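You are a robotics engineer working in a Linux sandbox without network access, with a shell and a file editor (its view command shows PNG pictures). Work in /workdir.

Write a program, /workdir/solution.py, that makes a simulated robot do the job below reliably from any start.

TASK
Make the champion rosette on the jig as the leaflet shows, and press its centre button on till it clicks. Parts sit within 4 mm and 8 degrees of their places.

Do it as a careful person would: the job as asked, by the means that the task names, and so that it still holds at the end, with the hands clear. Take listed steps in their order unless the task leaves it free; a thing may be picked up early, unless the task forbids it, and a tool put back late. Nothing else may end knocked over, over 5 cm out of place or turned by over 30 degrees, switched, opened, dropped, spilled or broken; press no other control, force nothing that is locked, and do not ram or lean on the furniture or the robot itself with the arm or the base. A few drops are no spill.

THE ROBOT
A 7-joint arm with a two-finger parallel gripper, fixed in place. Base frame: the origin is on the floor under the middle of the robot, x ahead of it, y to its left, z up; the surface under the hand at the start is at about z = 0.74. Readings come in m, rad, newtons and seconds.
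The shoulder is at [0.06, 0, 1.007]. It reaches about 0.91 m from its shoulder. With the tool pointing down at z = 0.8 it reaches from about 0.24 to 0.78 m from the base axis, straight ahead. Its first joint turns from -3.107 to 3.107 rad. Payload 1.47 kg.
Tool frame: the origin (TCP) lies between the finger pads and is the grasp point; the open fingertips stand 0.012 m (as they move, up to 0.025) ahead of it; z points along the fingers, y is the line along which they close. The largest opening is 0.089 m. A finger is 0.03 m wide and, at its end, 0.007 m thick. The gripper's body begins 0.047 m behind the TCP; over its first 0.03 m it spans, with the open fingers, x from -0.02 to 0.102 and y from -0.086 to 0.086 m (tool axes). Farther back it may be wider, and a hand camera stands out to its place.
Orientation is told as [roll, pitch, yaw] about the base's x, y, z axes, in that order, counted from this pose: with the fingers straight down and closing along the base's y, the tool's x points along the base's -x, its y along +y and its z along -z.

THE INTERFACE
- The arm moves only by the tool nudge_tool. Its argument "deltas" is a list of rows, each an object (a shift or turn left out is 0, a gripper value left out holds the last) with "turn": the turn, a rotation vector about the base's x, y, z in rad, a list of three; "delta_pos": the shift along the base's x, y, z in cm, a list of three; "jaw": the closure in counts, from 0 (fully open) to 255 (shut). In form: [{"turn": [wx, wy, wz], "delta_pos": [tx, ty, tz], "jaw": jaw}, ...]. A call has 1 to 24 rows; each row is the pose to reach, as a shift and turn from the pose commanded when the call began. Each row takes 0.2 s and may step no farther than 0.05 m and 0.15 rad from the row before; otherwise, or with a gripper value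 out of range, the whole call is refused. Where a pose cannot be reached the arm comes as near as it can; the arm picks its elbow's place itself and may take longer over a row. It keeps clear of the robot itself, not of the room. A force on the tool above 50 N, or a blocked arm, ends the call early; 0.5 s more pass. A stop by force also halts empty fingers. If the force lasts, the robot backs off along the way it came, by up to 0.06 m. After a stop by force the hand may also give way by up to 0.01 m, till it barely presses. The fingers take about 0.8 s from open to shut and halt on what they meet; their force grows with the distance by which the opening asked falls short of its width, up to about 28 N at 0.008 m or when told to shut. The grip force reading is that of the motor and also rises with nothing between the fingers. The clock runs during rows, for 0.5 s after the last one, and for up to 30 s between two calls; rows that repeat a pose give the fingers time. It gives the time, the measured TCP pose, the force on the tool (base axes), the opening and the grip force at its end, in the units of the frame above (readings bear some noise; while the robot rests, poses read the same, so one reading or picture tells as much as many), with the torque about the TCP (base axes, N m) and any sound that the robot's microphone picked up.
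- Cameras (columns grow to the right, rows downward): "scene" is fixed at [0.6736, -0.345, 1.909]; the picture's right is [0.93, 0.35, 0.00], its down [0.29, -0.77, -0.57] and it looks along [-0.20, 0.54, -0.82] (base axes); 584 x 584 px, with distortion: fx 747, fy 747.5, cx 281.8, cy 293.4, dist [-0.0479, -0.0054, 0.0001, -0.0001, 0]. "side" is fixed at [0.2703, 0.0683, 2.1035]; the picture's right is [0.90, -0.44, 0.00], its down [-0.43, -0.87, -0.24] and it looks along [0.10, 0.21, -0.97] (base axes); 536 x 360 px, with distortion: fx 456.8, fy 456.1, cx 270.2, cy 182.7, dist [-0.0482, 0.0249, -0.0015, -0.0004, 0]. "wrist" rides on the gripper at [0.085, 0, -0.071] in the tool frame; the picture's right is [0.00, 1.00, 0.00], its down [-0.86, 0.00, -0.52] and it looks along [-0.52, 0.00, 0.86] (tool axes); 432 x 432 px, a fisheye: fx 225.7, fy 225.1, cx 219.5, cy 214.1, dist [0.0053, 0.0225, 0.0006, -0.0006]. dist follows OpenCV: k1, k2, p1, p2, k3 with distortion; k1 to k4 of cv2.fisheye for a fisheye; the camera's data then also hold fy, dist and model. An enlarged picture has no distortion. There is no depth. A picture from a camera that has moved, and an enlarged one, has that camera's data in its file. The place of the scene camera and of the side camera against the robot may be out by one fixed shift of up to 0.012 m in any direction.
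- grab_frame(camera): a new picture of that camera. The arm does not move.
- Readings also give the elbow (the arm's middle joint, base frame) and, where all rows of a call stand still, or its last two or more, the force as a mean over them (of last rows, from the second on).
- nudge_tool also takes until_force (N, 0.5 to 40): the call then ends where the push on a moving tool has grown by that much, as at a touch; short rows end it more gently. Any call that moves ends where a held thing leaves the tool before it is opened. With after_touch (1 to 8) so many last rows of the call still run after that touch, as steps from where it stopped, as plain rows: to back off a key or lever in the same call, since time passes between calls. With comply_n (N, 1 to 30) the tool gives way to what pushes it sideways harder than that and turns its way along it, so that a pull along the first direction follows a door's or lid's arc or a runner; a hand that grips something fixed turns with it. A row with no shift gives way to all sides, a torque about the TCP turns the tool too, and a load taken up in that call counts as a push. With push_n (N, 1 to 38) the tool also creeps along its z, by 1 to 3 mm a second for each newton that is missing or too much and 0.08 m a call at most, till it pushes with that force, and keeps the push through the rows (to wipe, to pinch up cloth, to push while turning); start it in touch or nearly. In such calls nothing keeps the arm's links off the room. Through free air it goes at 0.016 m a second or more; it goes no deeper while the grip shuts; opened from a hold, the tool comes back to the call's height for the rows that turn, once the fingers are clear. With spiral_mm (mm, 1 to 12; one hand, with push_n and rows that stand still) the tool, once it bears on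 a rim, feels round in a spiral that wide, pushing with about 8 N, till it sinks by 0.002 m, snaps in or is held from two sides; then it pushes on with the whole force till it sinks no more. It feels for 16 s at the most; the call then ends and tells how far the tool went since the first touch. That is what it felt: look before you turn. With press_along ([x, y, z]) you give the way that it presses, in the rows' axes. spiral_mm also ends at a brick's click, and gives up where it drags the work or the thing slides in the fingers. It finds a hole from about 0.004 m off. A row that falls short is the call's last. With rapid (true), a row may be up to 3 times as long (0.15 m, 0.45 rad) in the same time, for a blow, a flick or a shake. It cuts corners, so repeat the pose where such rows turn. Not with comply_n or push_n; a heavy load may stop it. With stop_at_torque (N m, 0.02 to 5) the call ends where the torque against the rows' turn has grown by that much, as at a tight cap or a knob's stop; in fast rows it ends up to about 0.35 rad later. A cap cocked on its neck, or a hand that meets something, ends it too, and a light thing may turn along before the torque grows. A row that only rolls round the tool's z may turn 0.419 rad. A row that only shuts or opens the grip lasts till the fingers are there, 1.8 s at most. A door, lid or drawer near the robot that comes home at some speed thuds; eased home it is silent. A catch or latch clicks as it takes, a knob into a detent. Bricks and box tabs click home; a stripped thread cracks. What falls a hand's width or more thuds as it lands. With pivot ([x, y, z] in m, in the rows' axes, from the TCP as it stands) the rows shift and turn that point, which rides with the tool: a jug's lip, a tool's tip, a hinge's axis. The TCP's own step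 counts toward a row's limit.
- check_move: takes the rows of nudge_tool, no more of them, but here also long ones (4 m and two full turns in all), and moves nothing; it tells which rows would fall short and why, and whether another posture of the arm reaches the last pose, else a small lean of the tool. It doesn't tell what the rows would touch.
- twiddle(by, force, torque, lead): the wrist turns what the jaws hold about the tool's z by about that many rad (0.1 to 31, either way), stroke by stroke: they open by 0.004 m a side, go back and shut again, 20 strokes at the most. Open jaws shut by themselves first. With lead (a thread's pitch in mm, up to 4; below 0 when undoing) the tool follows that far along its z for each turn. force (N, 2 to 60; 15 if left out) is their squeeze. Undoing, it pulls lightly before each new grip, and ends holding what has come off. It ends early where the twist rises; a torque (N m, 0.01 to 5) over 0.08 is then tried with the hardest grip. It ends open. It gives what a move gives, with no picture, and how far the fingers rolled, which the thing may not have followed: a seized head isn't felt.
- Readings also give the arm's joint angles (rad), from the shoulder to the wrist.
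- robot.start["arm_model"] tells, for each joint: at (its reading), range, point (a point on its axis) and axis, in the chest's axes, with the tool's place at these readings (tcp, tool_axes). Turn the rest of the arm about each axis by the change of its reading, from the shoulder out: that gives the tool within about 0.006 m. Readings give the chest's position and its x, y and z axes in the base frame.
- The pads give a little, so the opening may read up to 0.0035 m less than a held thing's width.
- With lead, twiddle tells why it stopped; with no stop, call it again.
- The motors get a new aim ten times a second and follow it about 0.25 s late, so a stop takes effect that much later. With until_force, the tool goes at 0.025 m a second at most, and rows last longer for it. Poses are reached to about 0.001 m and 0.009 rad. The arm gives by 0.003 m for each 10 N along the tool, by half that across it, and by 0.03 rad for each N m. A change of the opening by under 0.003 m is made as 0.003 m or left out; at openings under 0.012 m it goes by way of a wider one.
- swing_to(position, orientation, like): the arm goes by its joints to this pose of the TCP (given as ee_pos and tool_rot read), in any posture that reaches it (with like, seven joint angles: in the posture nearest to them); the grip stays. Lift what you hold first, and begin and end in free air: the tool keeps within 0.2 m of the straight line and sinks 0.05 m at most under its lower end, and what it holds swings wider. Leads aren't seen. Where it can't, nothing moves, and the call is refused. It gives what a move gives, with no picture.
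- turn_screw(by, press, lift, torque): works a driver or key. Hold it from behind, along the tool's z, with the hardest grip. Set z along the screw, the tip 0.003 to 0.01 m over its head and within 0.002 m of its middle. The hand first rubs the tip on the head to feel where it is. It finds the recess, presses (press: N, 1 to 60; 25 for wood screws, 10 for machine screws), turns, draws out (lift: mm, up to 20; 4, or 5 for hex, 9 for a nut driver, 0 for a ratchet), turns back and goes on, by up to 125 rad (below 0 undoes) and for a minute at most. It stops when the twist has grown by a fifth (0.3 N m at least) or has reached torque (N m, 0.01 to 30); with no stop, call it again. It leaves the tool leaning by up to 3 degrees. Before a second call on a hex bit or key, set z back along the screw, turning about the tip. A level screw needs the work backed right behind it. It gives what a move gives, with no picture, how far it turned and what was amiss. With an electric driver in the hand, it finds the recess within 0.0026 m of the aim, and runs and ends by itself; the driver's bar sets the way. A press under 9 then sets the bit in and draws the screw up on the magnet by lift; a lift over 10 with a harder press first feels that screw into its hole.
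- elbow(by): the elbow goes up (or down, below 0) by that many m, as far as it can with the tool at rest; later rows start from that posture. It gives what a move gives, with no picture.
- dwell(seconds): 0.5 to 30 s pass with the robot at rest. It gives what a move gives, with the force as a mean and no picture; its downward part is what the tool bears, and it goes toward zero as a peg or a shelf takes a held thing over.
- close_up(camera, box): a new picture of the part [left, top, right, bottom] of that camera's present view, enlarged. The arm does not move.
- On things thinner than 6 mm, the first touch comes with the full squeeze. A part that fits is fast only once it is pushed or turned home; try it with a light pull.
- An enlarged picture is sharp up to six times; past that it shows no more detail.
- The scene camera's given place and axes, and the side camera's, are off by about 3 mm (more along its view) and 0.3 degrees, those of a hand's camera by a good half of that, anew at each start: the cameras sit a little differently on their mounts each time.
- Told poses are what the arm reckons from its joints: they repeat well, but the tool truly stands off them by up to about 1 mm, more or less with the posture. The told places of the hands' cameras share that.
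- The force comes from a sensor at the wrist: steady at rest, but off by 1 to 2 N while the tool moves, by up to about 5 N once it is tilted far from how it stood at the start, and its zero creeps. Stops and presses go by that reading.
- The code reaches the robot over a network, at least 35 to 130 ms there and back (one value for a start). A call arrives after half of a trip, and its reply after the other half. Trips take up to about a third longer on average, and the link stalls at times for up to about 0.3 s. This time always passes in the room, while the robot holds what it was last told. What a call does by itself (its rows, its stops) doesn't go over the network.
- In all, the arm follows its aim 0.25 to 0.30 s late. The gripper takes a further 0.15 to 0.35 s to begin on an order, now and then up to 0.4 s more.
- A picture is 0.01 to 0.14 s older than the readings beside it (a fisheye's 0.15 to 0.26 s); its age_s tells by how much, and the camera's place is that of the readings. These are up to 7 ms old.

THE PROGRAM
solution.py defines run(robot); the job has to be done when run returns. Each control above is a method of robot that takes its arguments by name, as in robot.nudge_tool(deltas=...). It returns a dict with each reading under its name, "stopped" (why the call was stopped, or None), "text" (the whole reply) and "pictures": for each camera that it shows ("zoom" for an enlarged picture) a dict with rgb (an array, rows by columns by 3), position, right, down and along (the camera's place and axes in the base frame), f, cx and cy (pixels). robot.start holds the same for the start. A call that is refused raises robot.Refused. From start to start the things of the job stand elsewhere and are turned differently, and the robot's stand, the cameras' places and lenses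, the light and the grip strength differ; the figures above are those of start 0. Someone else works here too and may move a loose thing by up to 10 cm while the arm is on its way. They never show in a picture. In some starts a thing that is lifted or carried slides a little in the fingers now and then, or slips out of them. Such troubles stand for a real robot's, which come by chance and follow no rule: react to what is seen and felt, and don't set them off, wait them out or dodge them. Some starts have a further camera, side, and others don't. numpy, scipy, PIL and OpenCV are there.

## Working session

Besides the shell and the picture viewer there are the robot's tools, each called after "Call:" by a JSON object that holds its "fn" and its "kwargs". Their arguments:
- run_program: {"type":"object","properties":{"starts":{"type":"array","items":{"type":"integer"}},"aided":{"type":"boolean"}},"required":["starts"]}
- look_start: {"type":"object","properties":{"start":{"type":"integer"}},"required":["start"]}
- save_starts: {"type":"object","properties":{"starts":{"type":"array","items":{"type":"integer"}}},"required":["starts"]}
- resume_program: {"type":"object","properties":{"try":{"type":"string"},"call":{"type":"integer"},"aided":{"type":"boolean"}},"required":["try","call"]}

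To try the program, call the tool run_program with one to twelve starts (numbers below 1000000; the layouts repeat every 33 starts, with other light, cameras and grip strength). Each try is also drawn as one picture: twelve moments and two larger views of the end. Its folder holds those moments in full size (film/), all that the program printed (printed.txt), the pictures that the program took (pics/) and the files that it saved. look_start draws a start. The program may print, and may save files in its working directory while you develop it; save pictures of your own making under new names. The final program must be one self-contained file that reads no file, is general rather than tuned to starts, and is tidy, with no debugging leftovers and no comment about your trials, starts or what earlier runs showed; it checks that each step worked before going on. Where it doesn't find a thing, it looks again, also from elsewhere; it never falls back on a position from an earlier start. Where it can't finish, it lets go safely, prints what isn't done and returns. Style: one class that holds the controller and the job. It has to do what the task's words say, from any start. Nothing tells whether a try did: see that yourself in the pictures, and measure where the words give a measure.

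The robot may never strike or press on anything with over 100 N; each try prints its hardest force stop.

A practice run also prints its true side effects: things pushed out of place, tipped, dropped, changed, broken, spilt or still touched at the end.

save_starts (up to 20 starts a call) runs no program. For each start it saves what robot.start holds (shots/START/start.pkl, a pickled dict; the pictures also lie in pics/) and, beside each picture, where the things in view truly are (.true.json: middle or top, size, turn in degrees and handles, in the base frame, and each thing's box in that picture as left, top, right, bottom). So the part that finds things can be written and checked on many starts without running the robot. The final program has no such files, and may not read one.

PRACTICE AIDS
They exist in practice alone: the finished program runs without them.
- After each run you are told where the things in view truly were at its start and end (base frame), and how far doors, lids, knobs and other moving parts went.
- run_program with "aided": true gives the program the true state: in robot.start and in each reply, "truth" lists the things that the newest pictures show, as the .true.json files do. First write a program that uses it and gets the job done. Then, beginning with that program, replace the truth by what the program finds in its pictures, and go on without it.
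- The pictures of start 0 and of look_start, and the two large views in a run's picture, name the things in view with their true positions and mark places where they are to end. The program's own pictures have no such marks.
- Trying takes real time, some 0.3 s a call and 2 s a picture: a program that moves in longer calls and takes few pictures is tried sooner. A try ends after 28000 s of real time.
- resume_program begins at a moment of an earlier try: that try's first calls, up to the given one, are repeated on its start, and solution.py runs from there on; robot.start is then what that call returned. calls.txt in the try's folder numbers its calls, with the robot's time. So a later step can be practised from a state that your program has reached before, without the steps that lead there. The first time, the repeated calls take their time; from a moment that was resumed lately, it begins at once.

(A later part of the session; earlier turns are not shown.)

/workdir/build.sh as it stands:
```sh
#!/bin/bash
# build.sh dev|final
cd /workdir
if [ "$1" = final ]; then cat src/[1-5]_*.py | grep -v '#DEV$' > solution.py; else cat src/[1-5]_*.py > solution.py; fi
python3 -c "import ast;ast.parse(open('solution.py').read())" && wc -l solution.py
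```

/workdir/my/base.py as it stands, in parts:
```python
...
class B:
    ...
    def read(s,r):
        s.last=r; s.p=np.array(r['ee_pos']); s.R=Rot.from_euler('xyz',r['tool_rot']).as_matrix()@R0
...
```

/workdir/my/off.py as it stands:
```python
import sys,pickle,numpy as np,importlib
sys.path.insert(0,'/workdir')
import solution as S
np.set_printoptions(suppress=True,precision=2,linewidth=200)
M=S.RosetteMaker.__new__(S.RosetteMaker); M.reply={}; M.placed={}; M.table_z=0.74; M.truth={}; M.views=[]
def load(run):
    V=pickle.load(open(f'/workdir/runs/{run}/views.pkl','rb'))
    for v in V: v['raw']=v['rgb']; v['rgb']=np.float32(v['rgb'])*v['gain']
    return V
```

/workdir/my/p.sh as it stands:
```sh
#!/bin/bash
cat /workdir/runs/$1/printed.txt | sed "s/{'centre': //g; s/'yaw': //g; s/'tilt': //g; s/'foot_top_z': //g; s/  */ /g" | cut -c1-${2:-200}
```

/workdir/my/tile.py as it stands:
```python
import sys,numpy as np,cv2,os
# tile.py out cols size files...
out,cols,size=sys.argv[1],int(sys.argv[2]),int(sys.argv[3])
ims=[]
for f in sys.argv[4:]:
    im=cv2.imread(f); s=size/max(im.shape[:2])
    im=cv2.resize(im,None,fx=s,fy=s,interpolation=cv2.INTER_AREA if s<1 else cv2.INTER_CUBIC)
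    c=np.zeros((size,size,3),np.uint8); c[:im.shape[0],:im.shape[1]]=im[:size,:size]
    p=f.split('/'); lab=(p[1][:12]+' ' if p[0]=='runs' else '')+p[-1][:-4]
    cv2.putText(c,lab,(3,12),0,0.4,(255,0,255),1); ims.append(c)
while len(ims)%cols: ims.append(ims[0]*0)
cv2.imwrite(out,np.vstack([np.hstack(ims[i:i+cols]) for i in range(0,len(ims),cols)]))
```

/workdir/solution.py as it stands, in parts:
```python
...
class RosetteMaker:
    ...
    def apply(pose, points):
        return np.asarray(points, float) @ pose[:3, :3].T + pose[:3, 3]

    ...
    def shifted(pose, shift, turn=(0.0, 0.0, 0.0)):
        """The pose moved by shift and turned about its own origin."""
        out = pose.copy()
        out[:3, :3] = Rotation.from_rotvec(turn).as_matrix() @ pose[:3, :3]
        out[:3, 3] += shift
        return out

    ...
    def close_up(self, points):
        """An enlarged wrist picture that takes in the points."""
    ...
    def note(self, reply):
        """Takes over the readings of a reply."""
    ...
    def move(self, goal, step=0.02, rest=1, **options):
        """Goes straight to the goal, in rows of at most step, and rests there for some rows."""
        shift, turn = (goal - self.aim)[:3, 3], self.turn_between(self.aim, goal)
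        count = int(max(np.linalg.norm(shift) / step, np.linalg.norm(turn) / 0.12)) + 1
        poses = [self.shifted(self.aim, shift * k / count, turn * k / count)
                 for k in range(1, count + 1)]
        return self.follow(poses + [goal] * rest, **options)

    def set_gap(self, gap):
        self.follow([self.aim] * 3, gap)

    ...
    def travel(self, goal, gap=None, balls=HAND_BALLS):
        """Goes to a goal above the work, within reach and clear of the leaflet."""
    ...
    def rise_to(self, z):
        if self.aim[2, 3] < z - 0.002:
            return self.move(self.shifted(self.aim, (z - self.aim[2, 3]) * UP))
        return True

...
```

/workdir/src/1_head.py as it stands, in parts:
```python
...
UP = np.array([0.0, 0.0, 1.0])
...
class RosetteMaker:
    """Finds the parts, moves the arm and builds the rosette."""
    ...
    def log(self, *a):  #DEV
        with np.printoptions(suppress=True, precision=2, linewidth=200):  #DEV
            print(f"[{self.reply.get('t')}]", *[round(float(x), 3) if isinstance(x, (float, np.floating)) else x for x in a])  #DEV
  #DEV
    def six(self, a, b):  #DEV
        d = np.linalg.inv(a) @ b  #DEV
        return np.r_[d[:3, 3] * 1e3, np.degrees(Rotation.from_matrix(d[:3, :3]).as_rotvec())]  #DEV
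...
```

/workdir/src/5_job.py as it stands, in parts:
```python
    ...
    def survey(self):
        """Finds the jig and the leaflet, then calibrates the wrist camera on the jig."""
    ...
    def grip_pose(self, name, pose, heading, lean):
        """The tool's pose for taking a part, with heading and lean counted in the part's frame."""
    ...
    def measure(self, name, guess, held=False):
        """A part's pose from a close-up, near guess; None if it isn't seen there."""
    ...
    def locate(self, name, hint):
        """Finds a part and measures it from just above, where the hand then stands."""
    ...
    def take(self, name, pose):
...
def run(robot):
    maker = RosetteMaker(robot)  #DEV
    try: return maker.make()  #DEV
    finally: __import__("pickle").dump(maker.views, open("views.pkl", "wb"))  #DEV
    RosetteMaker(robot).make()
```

```bash
cd /workdir && my/p.sh 008_start29 | head -80
```

```text
[0.0] jig 0.859
[4.1] jig wrist 0.851
[4.1] leaflet 0.927 [0. 0. 0. 0. 0. 0.]
[4.1] leaflet 0.895 [8. 7.5 0. 0. 0. 0. ]
[4.1] leaflet 0.23 [13.29 -6.2 0. 0. 0. 5. ]
[33.0] calib 7 [ 85.13 0.08 -70.43 -0.31 -0.83 -0.25] [-0.35 0.09 1.72 -0.08 0.27 0.1 ] rms 0.275 jig [395.47 396.64 756. ]
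[33.0] fan 0.871 [ 0.09 0.08 -0.12 0. -0.04 0.48] 44.982
[36.2] lat [0. 0. 0.] [395.47 396.64 816. ] [395.1 396.4 815.8] [-0.1 0.24 -0.35]
[37.2] lat [0.25 0. 2. ] [395.72 396.64 818. ] [395.3 396.5 818.2] [-0.1 0.24 -0.35]
[38.2] lat [0.5 0. 0. ] [395.97 396.64 816. ] [395.1 396.4 815.8] [-0.1 0.24 -0.35]
[39.2] lat [0.75 0. 2. ] [396.22 396.64 818. ] [396.2 396.4 818.1] [-0.01 0.16 -0.35]
[40.2] lat [1. 0. 0.] [396.47 396.64 816. ] [396. 396.6 815.8] [-0.1 0.24 -0.35]
[41.2] lat [1.25 0. 2. ] [396.72 396.64 818. ] [396.2 396.4 818. ] [-0.01 0.16 -0.35]
[42.2] lat [1.5 0. 0. ] [396.97 396.64 816. ] [397.2 396.4 815.9] [-0.1 0.24 -0.35]
[43.2] lat [1.75 0. 2. ] [397.22 396.64 818. ] [397.1 396.7 818.1] [-0.01 0.16 -0.35]
[44.2] lat [2. 0. 0.] [397.47 396.64 816. ] [397. 396.5 816.1] [-0.1 0.24 -0.35]
[45.1] lat [2.25 0. 2. ] [397.72 396.64 818. ] [397.1 396.5 818. ] [-0.01 0.16 -0.35]
[46.1] lat [2.5 0. 0. ] [397.97 396.64 816. ] [397.2 396.8 815.6] [-0.1 0.24 -0.35]
[47.1] lat [2.75 0. 2. ] [398.22 396.64 818. ] [398.2 396.8 817.6] [-0.01 0.16 -0.35]
[48.1] lat [2.5 0. 0. ] [397.97 396.64 816. ] [397.2 396.9 815.5] [-0.1 0.24 -0.35]
[49.1] lat [2. 0. 0.] [397.47 396.64 816. ] [397.4 396.9 815.7] [-0.1 0.24 -0.35]
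[50.1] lat [1.5 0. 0. ] [396.97 396.64 816. ] [396.2 397. 815.6] [-0.1 0.24 -0.35]
[51.0] lat [1. 0. 0.] [396.47 396.64 816. ] [396.4 397.1 815.7] [-0.1 0.24 -0.35]
[52.0] lat [0.5 0. 0. ] [395.97 396.64 816. ] [395.8 396.8 815.6] [-0.1 0.24 -0.47]
[53.0] lat [0. 0. 0.] [395.47 396.64 816. ] [395.5 396.8 815.7] [-0.1 0.24 -0.35]
[54.0] lat [0. 0. 0.] [395.47 396.64 816. ] [395.4 396.8 815.6] [-0.1 0.24 -0.35]
[55.0] lat [0. 0.25 2. ] [395.47 396.89 818. ] [395.2 396.7 817.9] [-0.1 0.24 -0.35]
[56.0] lat [0. 0.5 0. ] [395.47 397.14 816. ] [395.1 396.9 815.9] [-0.1 0.24 -0.35]
[57.0] lat [0. 0.75 2. ] [395.47 397.39 818. ] [395.3 397.7 818.1] [-0.01 0.16 -0.35]
[58.0] lat [0. 1. 0.] [395.47 397.64 816. ] [395.3 398. 816. ] [-0.1 0.24 -0.35]
[58.9] lat [0. 1.25 2. ] [395.47 397.89 818. ] [395.2 397.7 818.3] [-0.01 0.16 -0.35]
[59.9] lat [0. 1.5 0. ] [395.47 398.14 816. ] [395.3 397.9 816. ] [-0.1 0.24 -0.35]
[60.9] lat [0. 1.75 2. ] [395.47 398.39 818. ] [395.1 398.9 818.2] [-0.01 0.16 -0.35]
[61.9] lat [0. 2. 0.] [395.47 398.64 816. ] [395.3 398.8 816.1] [-0.1 0.24 -0.35]
[62.9] lat [0. 2.25 2. ] [395.47 398.89 818. ] [395.4 398.7 818.2] [-0.01 0.16 -0.35]
[63.9] lat [0. 2.5 0. ] [395.47 399.14 816. ] [395.2 398.7 815.9] [-0.1 0.24 -0.35]
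[64.9] lat [0. 2.75 2. ] [395.47 399.39 818. ] [395. 399.8 818.2] [-0.1 0.24 -0.35]
[65.8] lat [0. 2.5 0. ] [395.47 399.14 816. ] [395. 398.9 816. ] [-0.1 0.24 -0.35]
[66.8] lat [0. 2. 0.] [395.47 398.64 816. ] [395. 398.9 816.1] [-0.1 0.24 -0.35]
[67.8] lat [0. 1.5 0. ] [395.47 398.14 816. ] [395.1 397.7 815.9] [-0.1 0.24 -0.35]
[68.8] lat [0. 1. 0.] [395.47 397.64 816. ] [395.1 397.8 816. ] [-0.1 0.24 -0.35]
[69.8] lat [0. 0.5 0. ] [395.47 397.14 816. ] [395.3 396.7 816.1] [-0.1 0.24 -0.35]
[70.8] lat [0. 0. 0.] [395.47 396.64 816. ] [395.3 396.8 816.2] [-0.1 0.24 -0.35]
[71.8] rot 0.0 [395.3 396.8 816.2] [-0.1 0.24 -0.35]
[72.8] rot 0.15 [395.2 396.7 818.2] [-0.01 0.16 -0.35]
[73.7] rot 0.3 [395.2 396.7 816.1] [ 0.51 0.24 -0.41]
[74.7] rot 0.45 [395.2 396.5 818.4] [ 0.51 0.24 -0.41]
[75.7] rot 0.6 [395.3 396.3 815.9] [ 0.51 0.24 -0.41]
[76.7] rot 0.75 [395.3 396.6 818.3] [ 0.51 0.24 -0.41]
[77.7] rot 0.9 [395.1 396.6 815.9] [ 1. 0.2 -0.35]
[78.7] rot 1.05 [395.3 396.6 818.1] [ 1. 0.2 -0.35]
[79.7] rot 1.2 [395.1 396.4 815.8] [ 1. 0.2 -0.35]
[80.7] rot 1.35 [395.3 396.6 818.1] [ 1.57 0.25 -0.34]
[80.7] red streamer spotted scene 0.886
[84.4] near 0.873 [-1.54 -0.3 -0. ]
[84.4] measure red streamer 1.0 [-0.83 -0.3 -0.01 -0. 0. 0.06] 1.0 [-0.03 -0. -0.24 -0.35 0.12 -0. ] [0.162, 0.494, 0.753], -23.0, 0, [0.752, 0.753]}
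[90.9] gap 26.9 0.7 [0.1, 0.2, 1.1] lean 0.002
[90.9] measure red streamer held 1.0 [ 0.02 0.06 -0.02 -0. -0. -0.29] 1.0 [-0.02 -0. -0.12 -0.22 0.02 -0.01] [0.161, 0.495, 0.753], -23.0, 0, [0.752, 0.754]}
[98.8] measure red streamer 1.0 [-0.66 0.42 -0.09 -0. -0.01 -0.23] 1.0 [-0.1 0.02 -0.94 0.41 -0.05 0.01] [0.304, 0.389, 0.757], -45.0, 0, [0.756, 0.758]}
[102.7] touch 24.9 [0.3, 0.2, 1.0]
[104.4] gap 0.026 0.2 [-1.0, -1.3, 5.3]
[104.4] measure red streamer held 0.434 [ 0.09 1.12 0.07 0. 0. -0.55] 0.693 [ 1.26 -0.69 11.05 0.1 0.25 0.53] [0.303, 0.389, 0.757], -45.0, 0, [0.756, 0.758]}
[105.7] gap 0.026 0.0 [0.1, -0.1, 0.4]
[105.7] measure red streamer held 0.754 [ 1.52 0.1 0.18 -0. 0.02 -0.04] 0.721 [-0.09 0. 1.9 -0.05 -0.04 0. ] [0.303, 0.389, 0.757], -45.0, 0, [0.756, 0.758]}
[109.9] measure red streamer 1.0 [-0.32 0.13 -0.06 0. -0.01 -0.01] 1.0 [-0.07 0. -0.64 0.1 -0.01 0. ] [0.303, 0.389, 0.757], -45.0, 0, [0.756, 0.758]}
[113.7] touch 25.0 [0.1, 0.0, 0.3]
[115.2] gap 0.026 0.0 [-0.3, -0.4, 3.9]
[115.2] measure red streamer held 0.461 [ 0.31 -0.64 0.03 -0. -0. 0.51] 0.685 [ 1.18 1.03 12.55 0.07 0.06 -0.48] [0.303, 0.39, 0.757], -45.0, 0, [0.756, 0.758]}
[116.5] gap 0.026 0.1 [0.2, 0.1, 0.4]
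[116.5] measure red streamer held 0.743 [ 1.52 0.3 0.19 -0. 0.02 0.03] 0.719 [-0.12 0.01 1.9 -0.3 0.01 -0. ] [0.303, 0.39, 0.757], -45.0, 0, [0.756, 0.758]}
[120.7] measure red streamer 1.0 [ 0.33 0.61 -0.05 0. -0. 0.03] 1.0 [-0.06 0. -0.55 0.54 -0.01 0.01] [0.303, 0.39, 0.757], -45.0, 0, [0.756, 0.758]}
[124.6] touch 24.8 [0.1, 0.0, 0.3]
[125.9] gap 0.026 0.4 [-0.4, -1.3, 4.6]
[125.9] measure red streamer held 0.429 [ 0.08 -0.31 0.06 -0. -0. 0.5 ] 0.693 [ 1.2 0.76 11.41 0.03 0.22 -0.51] [0.303, 0.39, 0.757], -45.0, 0, [0.756, 0.758]}
[127.3] gap 0.026 0.1 [0.1, -0.1, 0.3]
[127.3] measure red streamer held 0.737 [ 1.1 0.55 0.09 -0. 0.01 0. ] 0.719 [0.01 0. 0.61 0.04 0.11 0. ] [0.303, 0.39, 0.757], -45.0, 0, [0.756, 0.758]}
[131.5] yellow streamer spotted scene 0.928
[135.3] near 0.949 [-1.25 0.14 -0. ]
[135.3] measure yellow streamer 1.0 [-0.76 -0.01 -0.01 0. 0.01 0.12] 1.0 [-0.04 0.01 -0.39 0.02 0.3 0. ] [0.111, 0.516, 0.753], -23.0, 0, [0.752, 0.753]}
[142.2] gap 26.9 1.3 [0.0, 0.2, 0.7] lean 0.006
```

```bash
cd /workdir
cat > my/resume.py <<'E'
# resume.py run exp.py : solution.py = dev build + saved state + experiment (def exp(m))
import sys,pickle,base64,os
os.system('/workdir/build.sh dev')
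st=open(f'/workdir/runs/{sys.argv[1]}/state.pkl','rb').read()
open('/workdir/solution.py','a').write(f'''

def run(robot):
    import pickle, base64
    m = RosetteMaker.__new__(RosetteMaker)
    m.__dict__.update(pickle.loads(base64.b64decode({base64.b64encode(st)!r})))
    m.wrist_view["rgb"] = np.zeros((m.size, m.size, 3), np.float32)
    m.robot, m.views, m.truth = robot, [], {{}}
    m.note(robot.dwell(seconds=0.5)); m.aim = m.tool
    try: exp(m)
    finally: m.dump()

'''+open(sys.argv[2]).read())
E
python3 - <<'E'
s=open('/workdir/src/1_head.py').read()
s=s.replace('''    def six(self''','''    def dump(self):  #DEV
        import pickle  #DEV
        pickle.dump(self.views, open("views.pkl", "wb"))  #DEV
        state = {k: v for k, v in self.__dict__.items() if k not in ("robot", "views", "reply")}  #DEV
        state.update(size=len(self.wrist_view["rgb"]), wrist_view=dict(self.wrist_view, rgb=None))  #DEV
        pickle.dump(state, open("state.pkl", "wb"))  #DEV
  #DEV
    def six(self''')
open('/workdir/src/1_head.py','w').write(s)
s=open('/workdir/src/5_job.py').read()
s=s.replace('''    finally: __import__("pickle").dump(maker.views, open("views.pkl", "wb"))  #DEV''','''    finally: maker.dump()  #DEV''')
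open('/workdir/src/5_job.py','w').write(s)
E
cat > my/exp1.py <<'E'

def run(robot):
    m = RosetteMaker(robot)
    try:
        m.survey()
        name = "red streamer"
        pose = m.locate(name, None)
        hold = m.take(name, pose)
        m.rise_to(m.aim[2, 3] + 0.04)
        spot = m.jig @ m.pose((0, 0.03, 0))
        m.travel(m.shifted(spot, 0.04 * UP) @ np.linalg.inv(hold))
        m.move(m.shifted(spot, 0.008 * UP) @ np.linalg.inv(hold))
        m.set_gap(0.04)
        for lean, load in ((0, 0.002), (0, 0.004), (0, 0.007), (0.3, 0.0), (0.3, 0.003), (0.7, 0.003)):
            m.log("=====", lean, load)
            m.rise_to(m.jig[2, 3] + 0.07)
            m.rise_to(m.jig[2, 3] + 0.07)
            spot = m.measure(name, spot)
            grip = m.shifted(m.grip_pose(name, spot, 0, lean), 0.002 * UP)
            m.move(m.shifted(grip, 0.015 * UP), gap=0.036)
            m.move(grip, step=0.001, until_force=2)
            m.log("touch", (m.tool[2, 3] - grip[2, 3]) * 1e3, m.reply["wrist_force"])
            z = m.tool[2, 3]
            m.move(m.shifted(m.aim, -load * UP))
            m.log("load", (m.tool[2, 3] - z) * 1e3, m.reply["wrist_force"], m.reply["stopped"])
            m.set_gap(0.024)
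            m.log("gap", m.gap, m.reply["grasp_force"], m.reply["wrist_force"], (m.tool[2, 3] - z) * 1e3)
            m.close_up(m.apply(m.tool, [(0.02, 0.03, 0.025), (-0.02, -0.03, 0.025)]))
            m.move(m.shifted(m.aim, (0.012 + load) * UP), step=0.002)
            m.log("gap", m.gap, m.reply["grasp_force"], m.reply["wrist_force"], (m.tool[2, 3] - z) * 1e3)
            m.measure(name, m.shifted(spot, 0.012 * UP), True)
            m.move(m.shifted(m.aim, -0.02 * UP), step=0.002, until_force=2)
            m.move(m.shifted(m.aim, 0.002 * UP))
            m.set_gap(0.04)
        m.rise_to(m.jig[2, 3] + 0.08)
    finally:
        m.dump()
E
./build.sh dev; cat my/exp1.py >> solution.py
```

```text
942 solution.py
```

Call:
{"fn": "run_program", "kwargs": {"starts": [29], "aided": true}}

```text
start 29: the program ran to its end; ended at 142 s after 108 calls; force stops 0; side effects: none; picture: runs/009_start29/film.png
truly, at the start (base frame, m): backing disc middle [0.351, 0.578, 0.755], turned -126.0 degrees; red streamer middle [0.162, 0.494, 0.753], turned -23.0 degrees; yellow streamer middle [0.111, 0.516, 0.753], turned -23.0 degrees; blue streamer middle [0.213, 0.473, 0.753], turned -23.0 degrees; blue frill middle [0.542, 0.278, 0.749], turned 98.0 degrees; red frill middle [0.436, 0.115, 0.748], turned 30.0 degrees; yellow frill middle [0.664, 0.016, 0.746], turned 123.0 degrees; centre button middle [0.584, 0.139, 0.747], turned -148.0 degrees
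truly, at the end (base frame, m): backing disc middle [0.351, 0.578, 0.755], turned -126.0 degrees; red streamer middle [0.325, 0.368, 0.757], turned -46.0 degrees; yellow streamer middle [0.111, 0.516, 0.753], turned -23.0 degrees; blue streamer middle [0.213, 0.473, 0.753], turned -23.0 degrees; blue frill middle [0.542, 0.278, 0.749], turned 98.0 degrees; red frill middle [0.436, 0.115, 0.748], turned 30.0 degrees; yellow frill middle [0.664, 0.016, 0.746], turned 123.0 degrees; centre button middle [0.584, 0.139, 0.747], turned -148.0 degrees; streamer rest middle [0.16, 0.489, 0.746], turned -23.0 degrees; rosette leaflet middle [0.596, 0.578, 0.873], turned -38.0 degrees
07
[79.6]   measure red streamer  1.0 [-0.58  0.48 -0.06 -0.   -0.01 -0.2 ] 1.0 [-0.06  0.   -0.61 -0.32 -0.16 -0.01] {'centre': [0.325, 0.368, 0.757], 'yaw': -46.0, 'tilt': 0, 'foot_top_z': [0.756, 0.758]}
[84.2] touch 4.934 [-0.1, 0.2, 0.7]
[85.1] load -0.2 [-3.8, -4.3, 14.9] None
[87.1] gap 0.027 8.6 [-2.4, -5.1, 16.8] 1.4
[88.6] EXTRA {'stopped': 'stopped in row 6: the held thing left the tool; the commanded pose is now the measured one'}
[88.6] gap 0.024 0.0 [0.1, 0.2, 0.3] 2.9
[88.6]   measure red streamer held 0.375 [ 1.36 -0.12  0.05 -0.    0.    0.34] 0.618 [-0.42  0.12  7.71  0.   -0.21 -0.45] {'centre': [0.325, 0.367, 0.757], 'yaw': -46.0, 'tilt': 0, 'foot_top_z': [0.756, 0.758]}
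[92.5] ===== 0.3 0.0
[93.9]   measure red streamer  1.0 [-0.61 -0.15 -0.04 -0.   -0.   -0.11] 1.0 [-0.04 -0.01 -0.37 -0.6  -0.1  -0.01] {'centre': [0.325, 0.367, 0.757], 'yaw': -46.0, 'tilt': 0, 'foot_top_z': [0.756, 0.758]}
[98.6] touch 4.968 [0.4, 0.5, 0.4]
[99.6] load 0.1 [0.4, 0.4, 0.1] None
[101.2] gap 0.025 2.8 [0.9, 0.7, 1.6] 0.6
[103.5] gap 0.025 2.4 [0.9, 0.3, 0.1] 11.7
[103.5]   measure red streamer held 1.0 [ 0.71  0.22 -0.01  0.    0.   -0.12] 1.0 [ 0.02  0.01 -0.26  0.35  0.25  0.  ] {'centre': [0.325, 0.368, 0.768], 'yaw': -46.0, 'tilt': 0, 'foot_top_z': [0.767, 0.769]}
[108.4] ===== 0.3 0.003
[109.6]   measure red streamer  1.0 [ 1.17  0.58 -0.05 -0.   -0.   -0.13] 1.0 [ 0.03  0.   -0.62 -0.34 -0.07 -0.  ] {'centre': [0.325, 0.368, 0.757], 'yaw': -46.0, 'tilt': 0, 'foot_top_z': [0.756, 0.758]}
[114.0] touch 5.318 [0.7, 0.2, -0.2]
[115.0] load -0.2 [-0.3, -1.7, 5.8] None
[117.0] gap 0.025 3.3 [0.4, 0.9, 5.5] 0.3
[119.4] gap 0.025 2.2 [0.6, 0.3, -0.3] 11.9
[119.4]   measure red streamer held 1.0 [-1.16  0.2  -0.04  0.    0.    0.11] 1.0 [ 0.04  0.   -0.58  0.26  0.28 -0.  ] {'centre': [0.324, 0.368, 0.768], 'yaw': -46.0, 'tilt': 0, 'foot_top_z': [0.767, 0.769]}
[124.4] ===== 0.7 0.003
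[125.6]   measure red streamer  1.0 [-0.37  0.03 -0.01 -0.   -0.    0.04] 1.0 [ 0.   -0.   -0.06 -0.33 -0.1  -0.  ] {'centre': [0.325, 0.368, 0.757], 'yaw': -46.0, 'tilt': 0, 'foot_top_z': [0.756, 0.758]}
[130.9] touch 5.489 [1.4, 0.4, -0.7]
[131.9] load -0.2 [-0.4, -1.4, 6.5] None
[133.5] gap 0.025 2.7 [1.7, -0.7, 6.3] 0.2
[136.0] gap 0.025 2.9 [1.0, 0.4, -0.8] 11.5
[136.0]   measure red streamer held 0.992 [-0.21  0.71 -0.16 -0.   -0.    0.36] 0.985 [ 1.07  0.03 -2.45  0.   -0.24  0.01] {'centre': [0.324, 0.368, 0.768], 'yaw': -45.0, 'tilt': 0, 'foot_top_z': [0.767, 0.769]}
```

```bash
cd /workdir; my/p.sh 007_start3 | sed -n '108,122p'; cd runs/007_start3/pics; ls *zoom.png | tail -28 | tr '\n' ' '; python3 ../../../my/tile.py /workdir/my/t.png 4 400 $(ls *zoom.png | tail -28 | sed -n '1p;8p;10p;13p;16p;17p;19p;25p;26p;27p;28p;24p')
```

```text
[232.6] measure centre button 1.0 [ 0.55 -0.68 -0.01 0. -0.01 0. ] 1.0 [ 0.11 0.05 0.1 0.17 -0.23 0. ] [0.694, 0.253, 0.747], -12.0, 0, [0.74, 0.753]}
[239.7] gap 41.2 16.4 [0.3, -0.3, 0.3] lean 0.006
[239.7] measure centre button held 1.0 [ 0.05 0.05 -0.16 -0. -0.02 -0. ] 1.0 [-0.43 0.24 -0.5 -0. -0.17 -0. ] [0.693, 0.253, 0.747], -12.0, 0, [0.74, 0.754]}
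[241.3] tuck 0.04 0.025 0.022
[246.2] measure centre button held 0.361 [ 5.07 -2.47 -0.21 -0. -0.01 0. ] 1.0 [-4.52 2.47 -4.53 0.17 -0.13 0. ] [0.397, 0.397, 0.79], -47.0, 0, [0.783, 0.797]}
[247.4] line (0, 0) [ 0.27 0.16 -0. ]
[248.4] line (0, 0) [ 0.17 0.36 -0. ]
[249.4] line (0, 0) [ 0.27 0.26 -0. ]
[250.4] line (0, 0) [ 0.07 -0.84 -0. ]
[252.2] at True [-0.16 -0.06 4.08 -0.16 0.12 -0. ] [0.2, -0.4, 0.3]
[254.2] end False [-0.23 0.01 -2.42 -0.16 0.12 -0. ] [0.0, -0.6, 1.3]
[254.2] measure centre button held 1.0 [ 0.04 -0.53 0.01 0. 0. 0. ] 1.0 [ 0.03 -0.02 0.05 -0.02 0.03 -0. ] [0.397, 0.396, 0.781], -45.0, 0, [0.774, 0.788]}
[257.4] measure centre button 1.0 [ 1.52 -0.98 -0.24 -0.01 -0.02 -0. ] 1.0 [-1.29 0.58 -2.36 0.04 -0.2 0. ] [0.397, 0.396, 0.781], -45.0, 0, [0.774, 0.787]}
[263.5] touch [ 0.31 -0.19 2.1 -0.17 0. -0. ] [0.1, -0.5, 1.0]
[265.3] press 5 [ 0.75 -0.24 2.9 0. 0.17 -0.06] [-0.1, -0.3, 4.6] 
114_zoom.png 119_zoom.png 120_zoom.png 124_zoom.png 129_zoom.png 134_zoom.png 138_zoom.png 147_zoom.png 150_zoom.png 154_zoom.png 159_zoom.png 163_zoom.png 169_zoom.png 173_zoom.png 181_zoom.png 184_zoom.png 188_zoom.png 192_zoom.png 198_zoom.png 199_zoom.png 204_zoom.png 208_zoom.png 212_zoom.png 217_zoom.png 224_zoom.png 227_zoom.png 243_zoom.png 244_zoom.png 
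```

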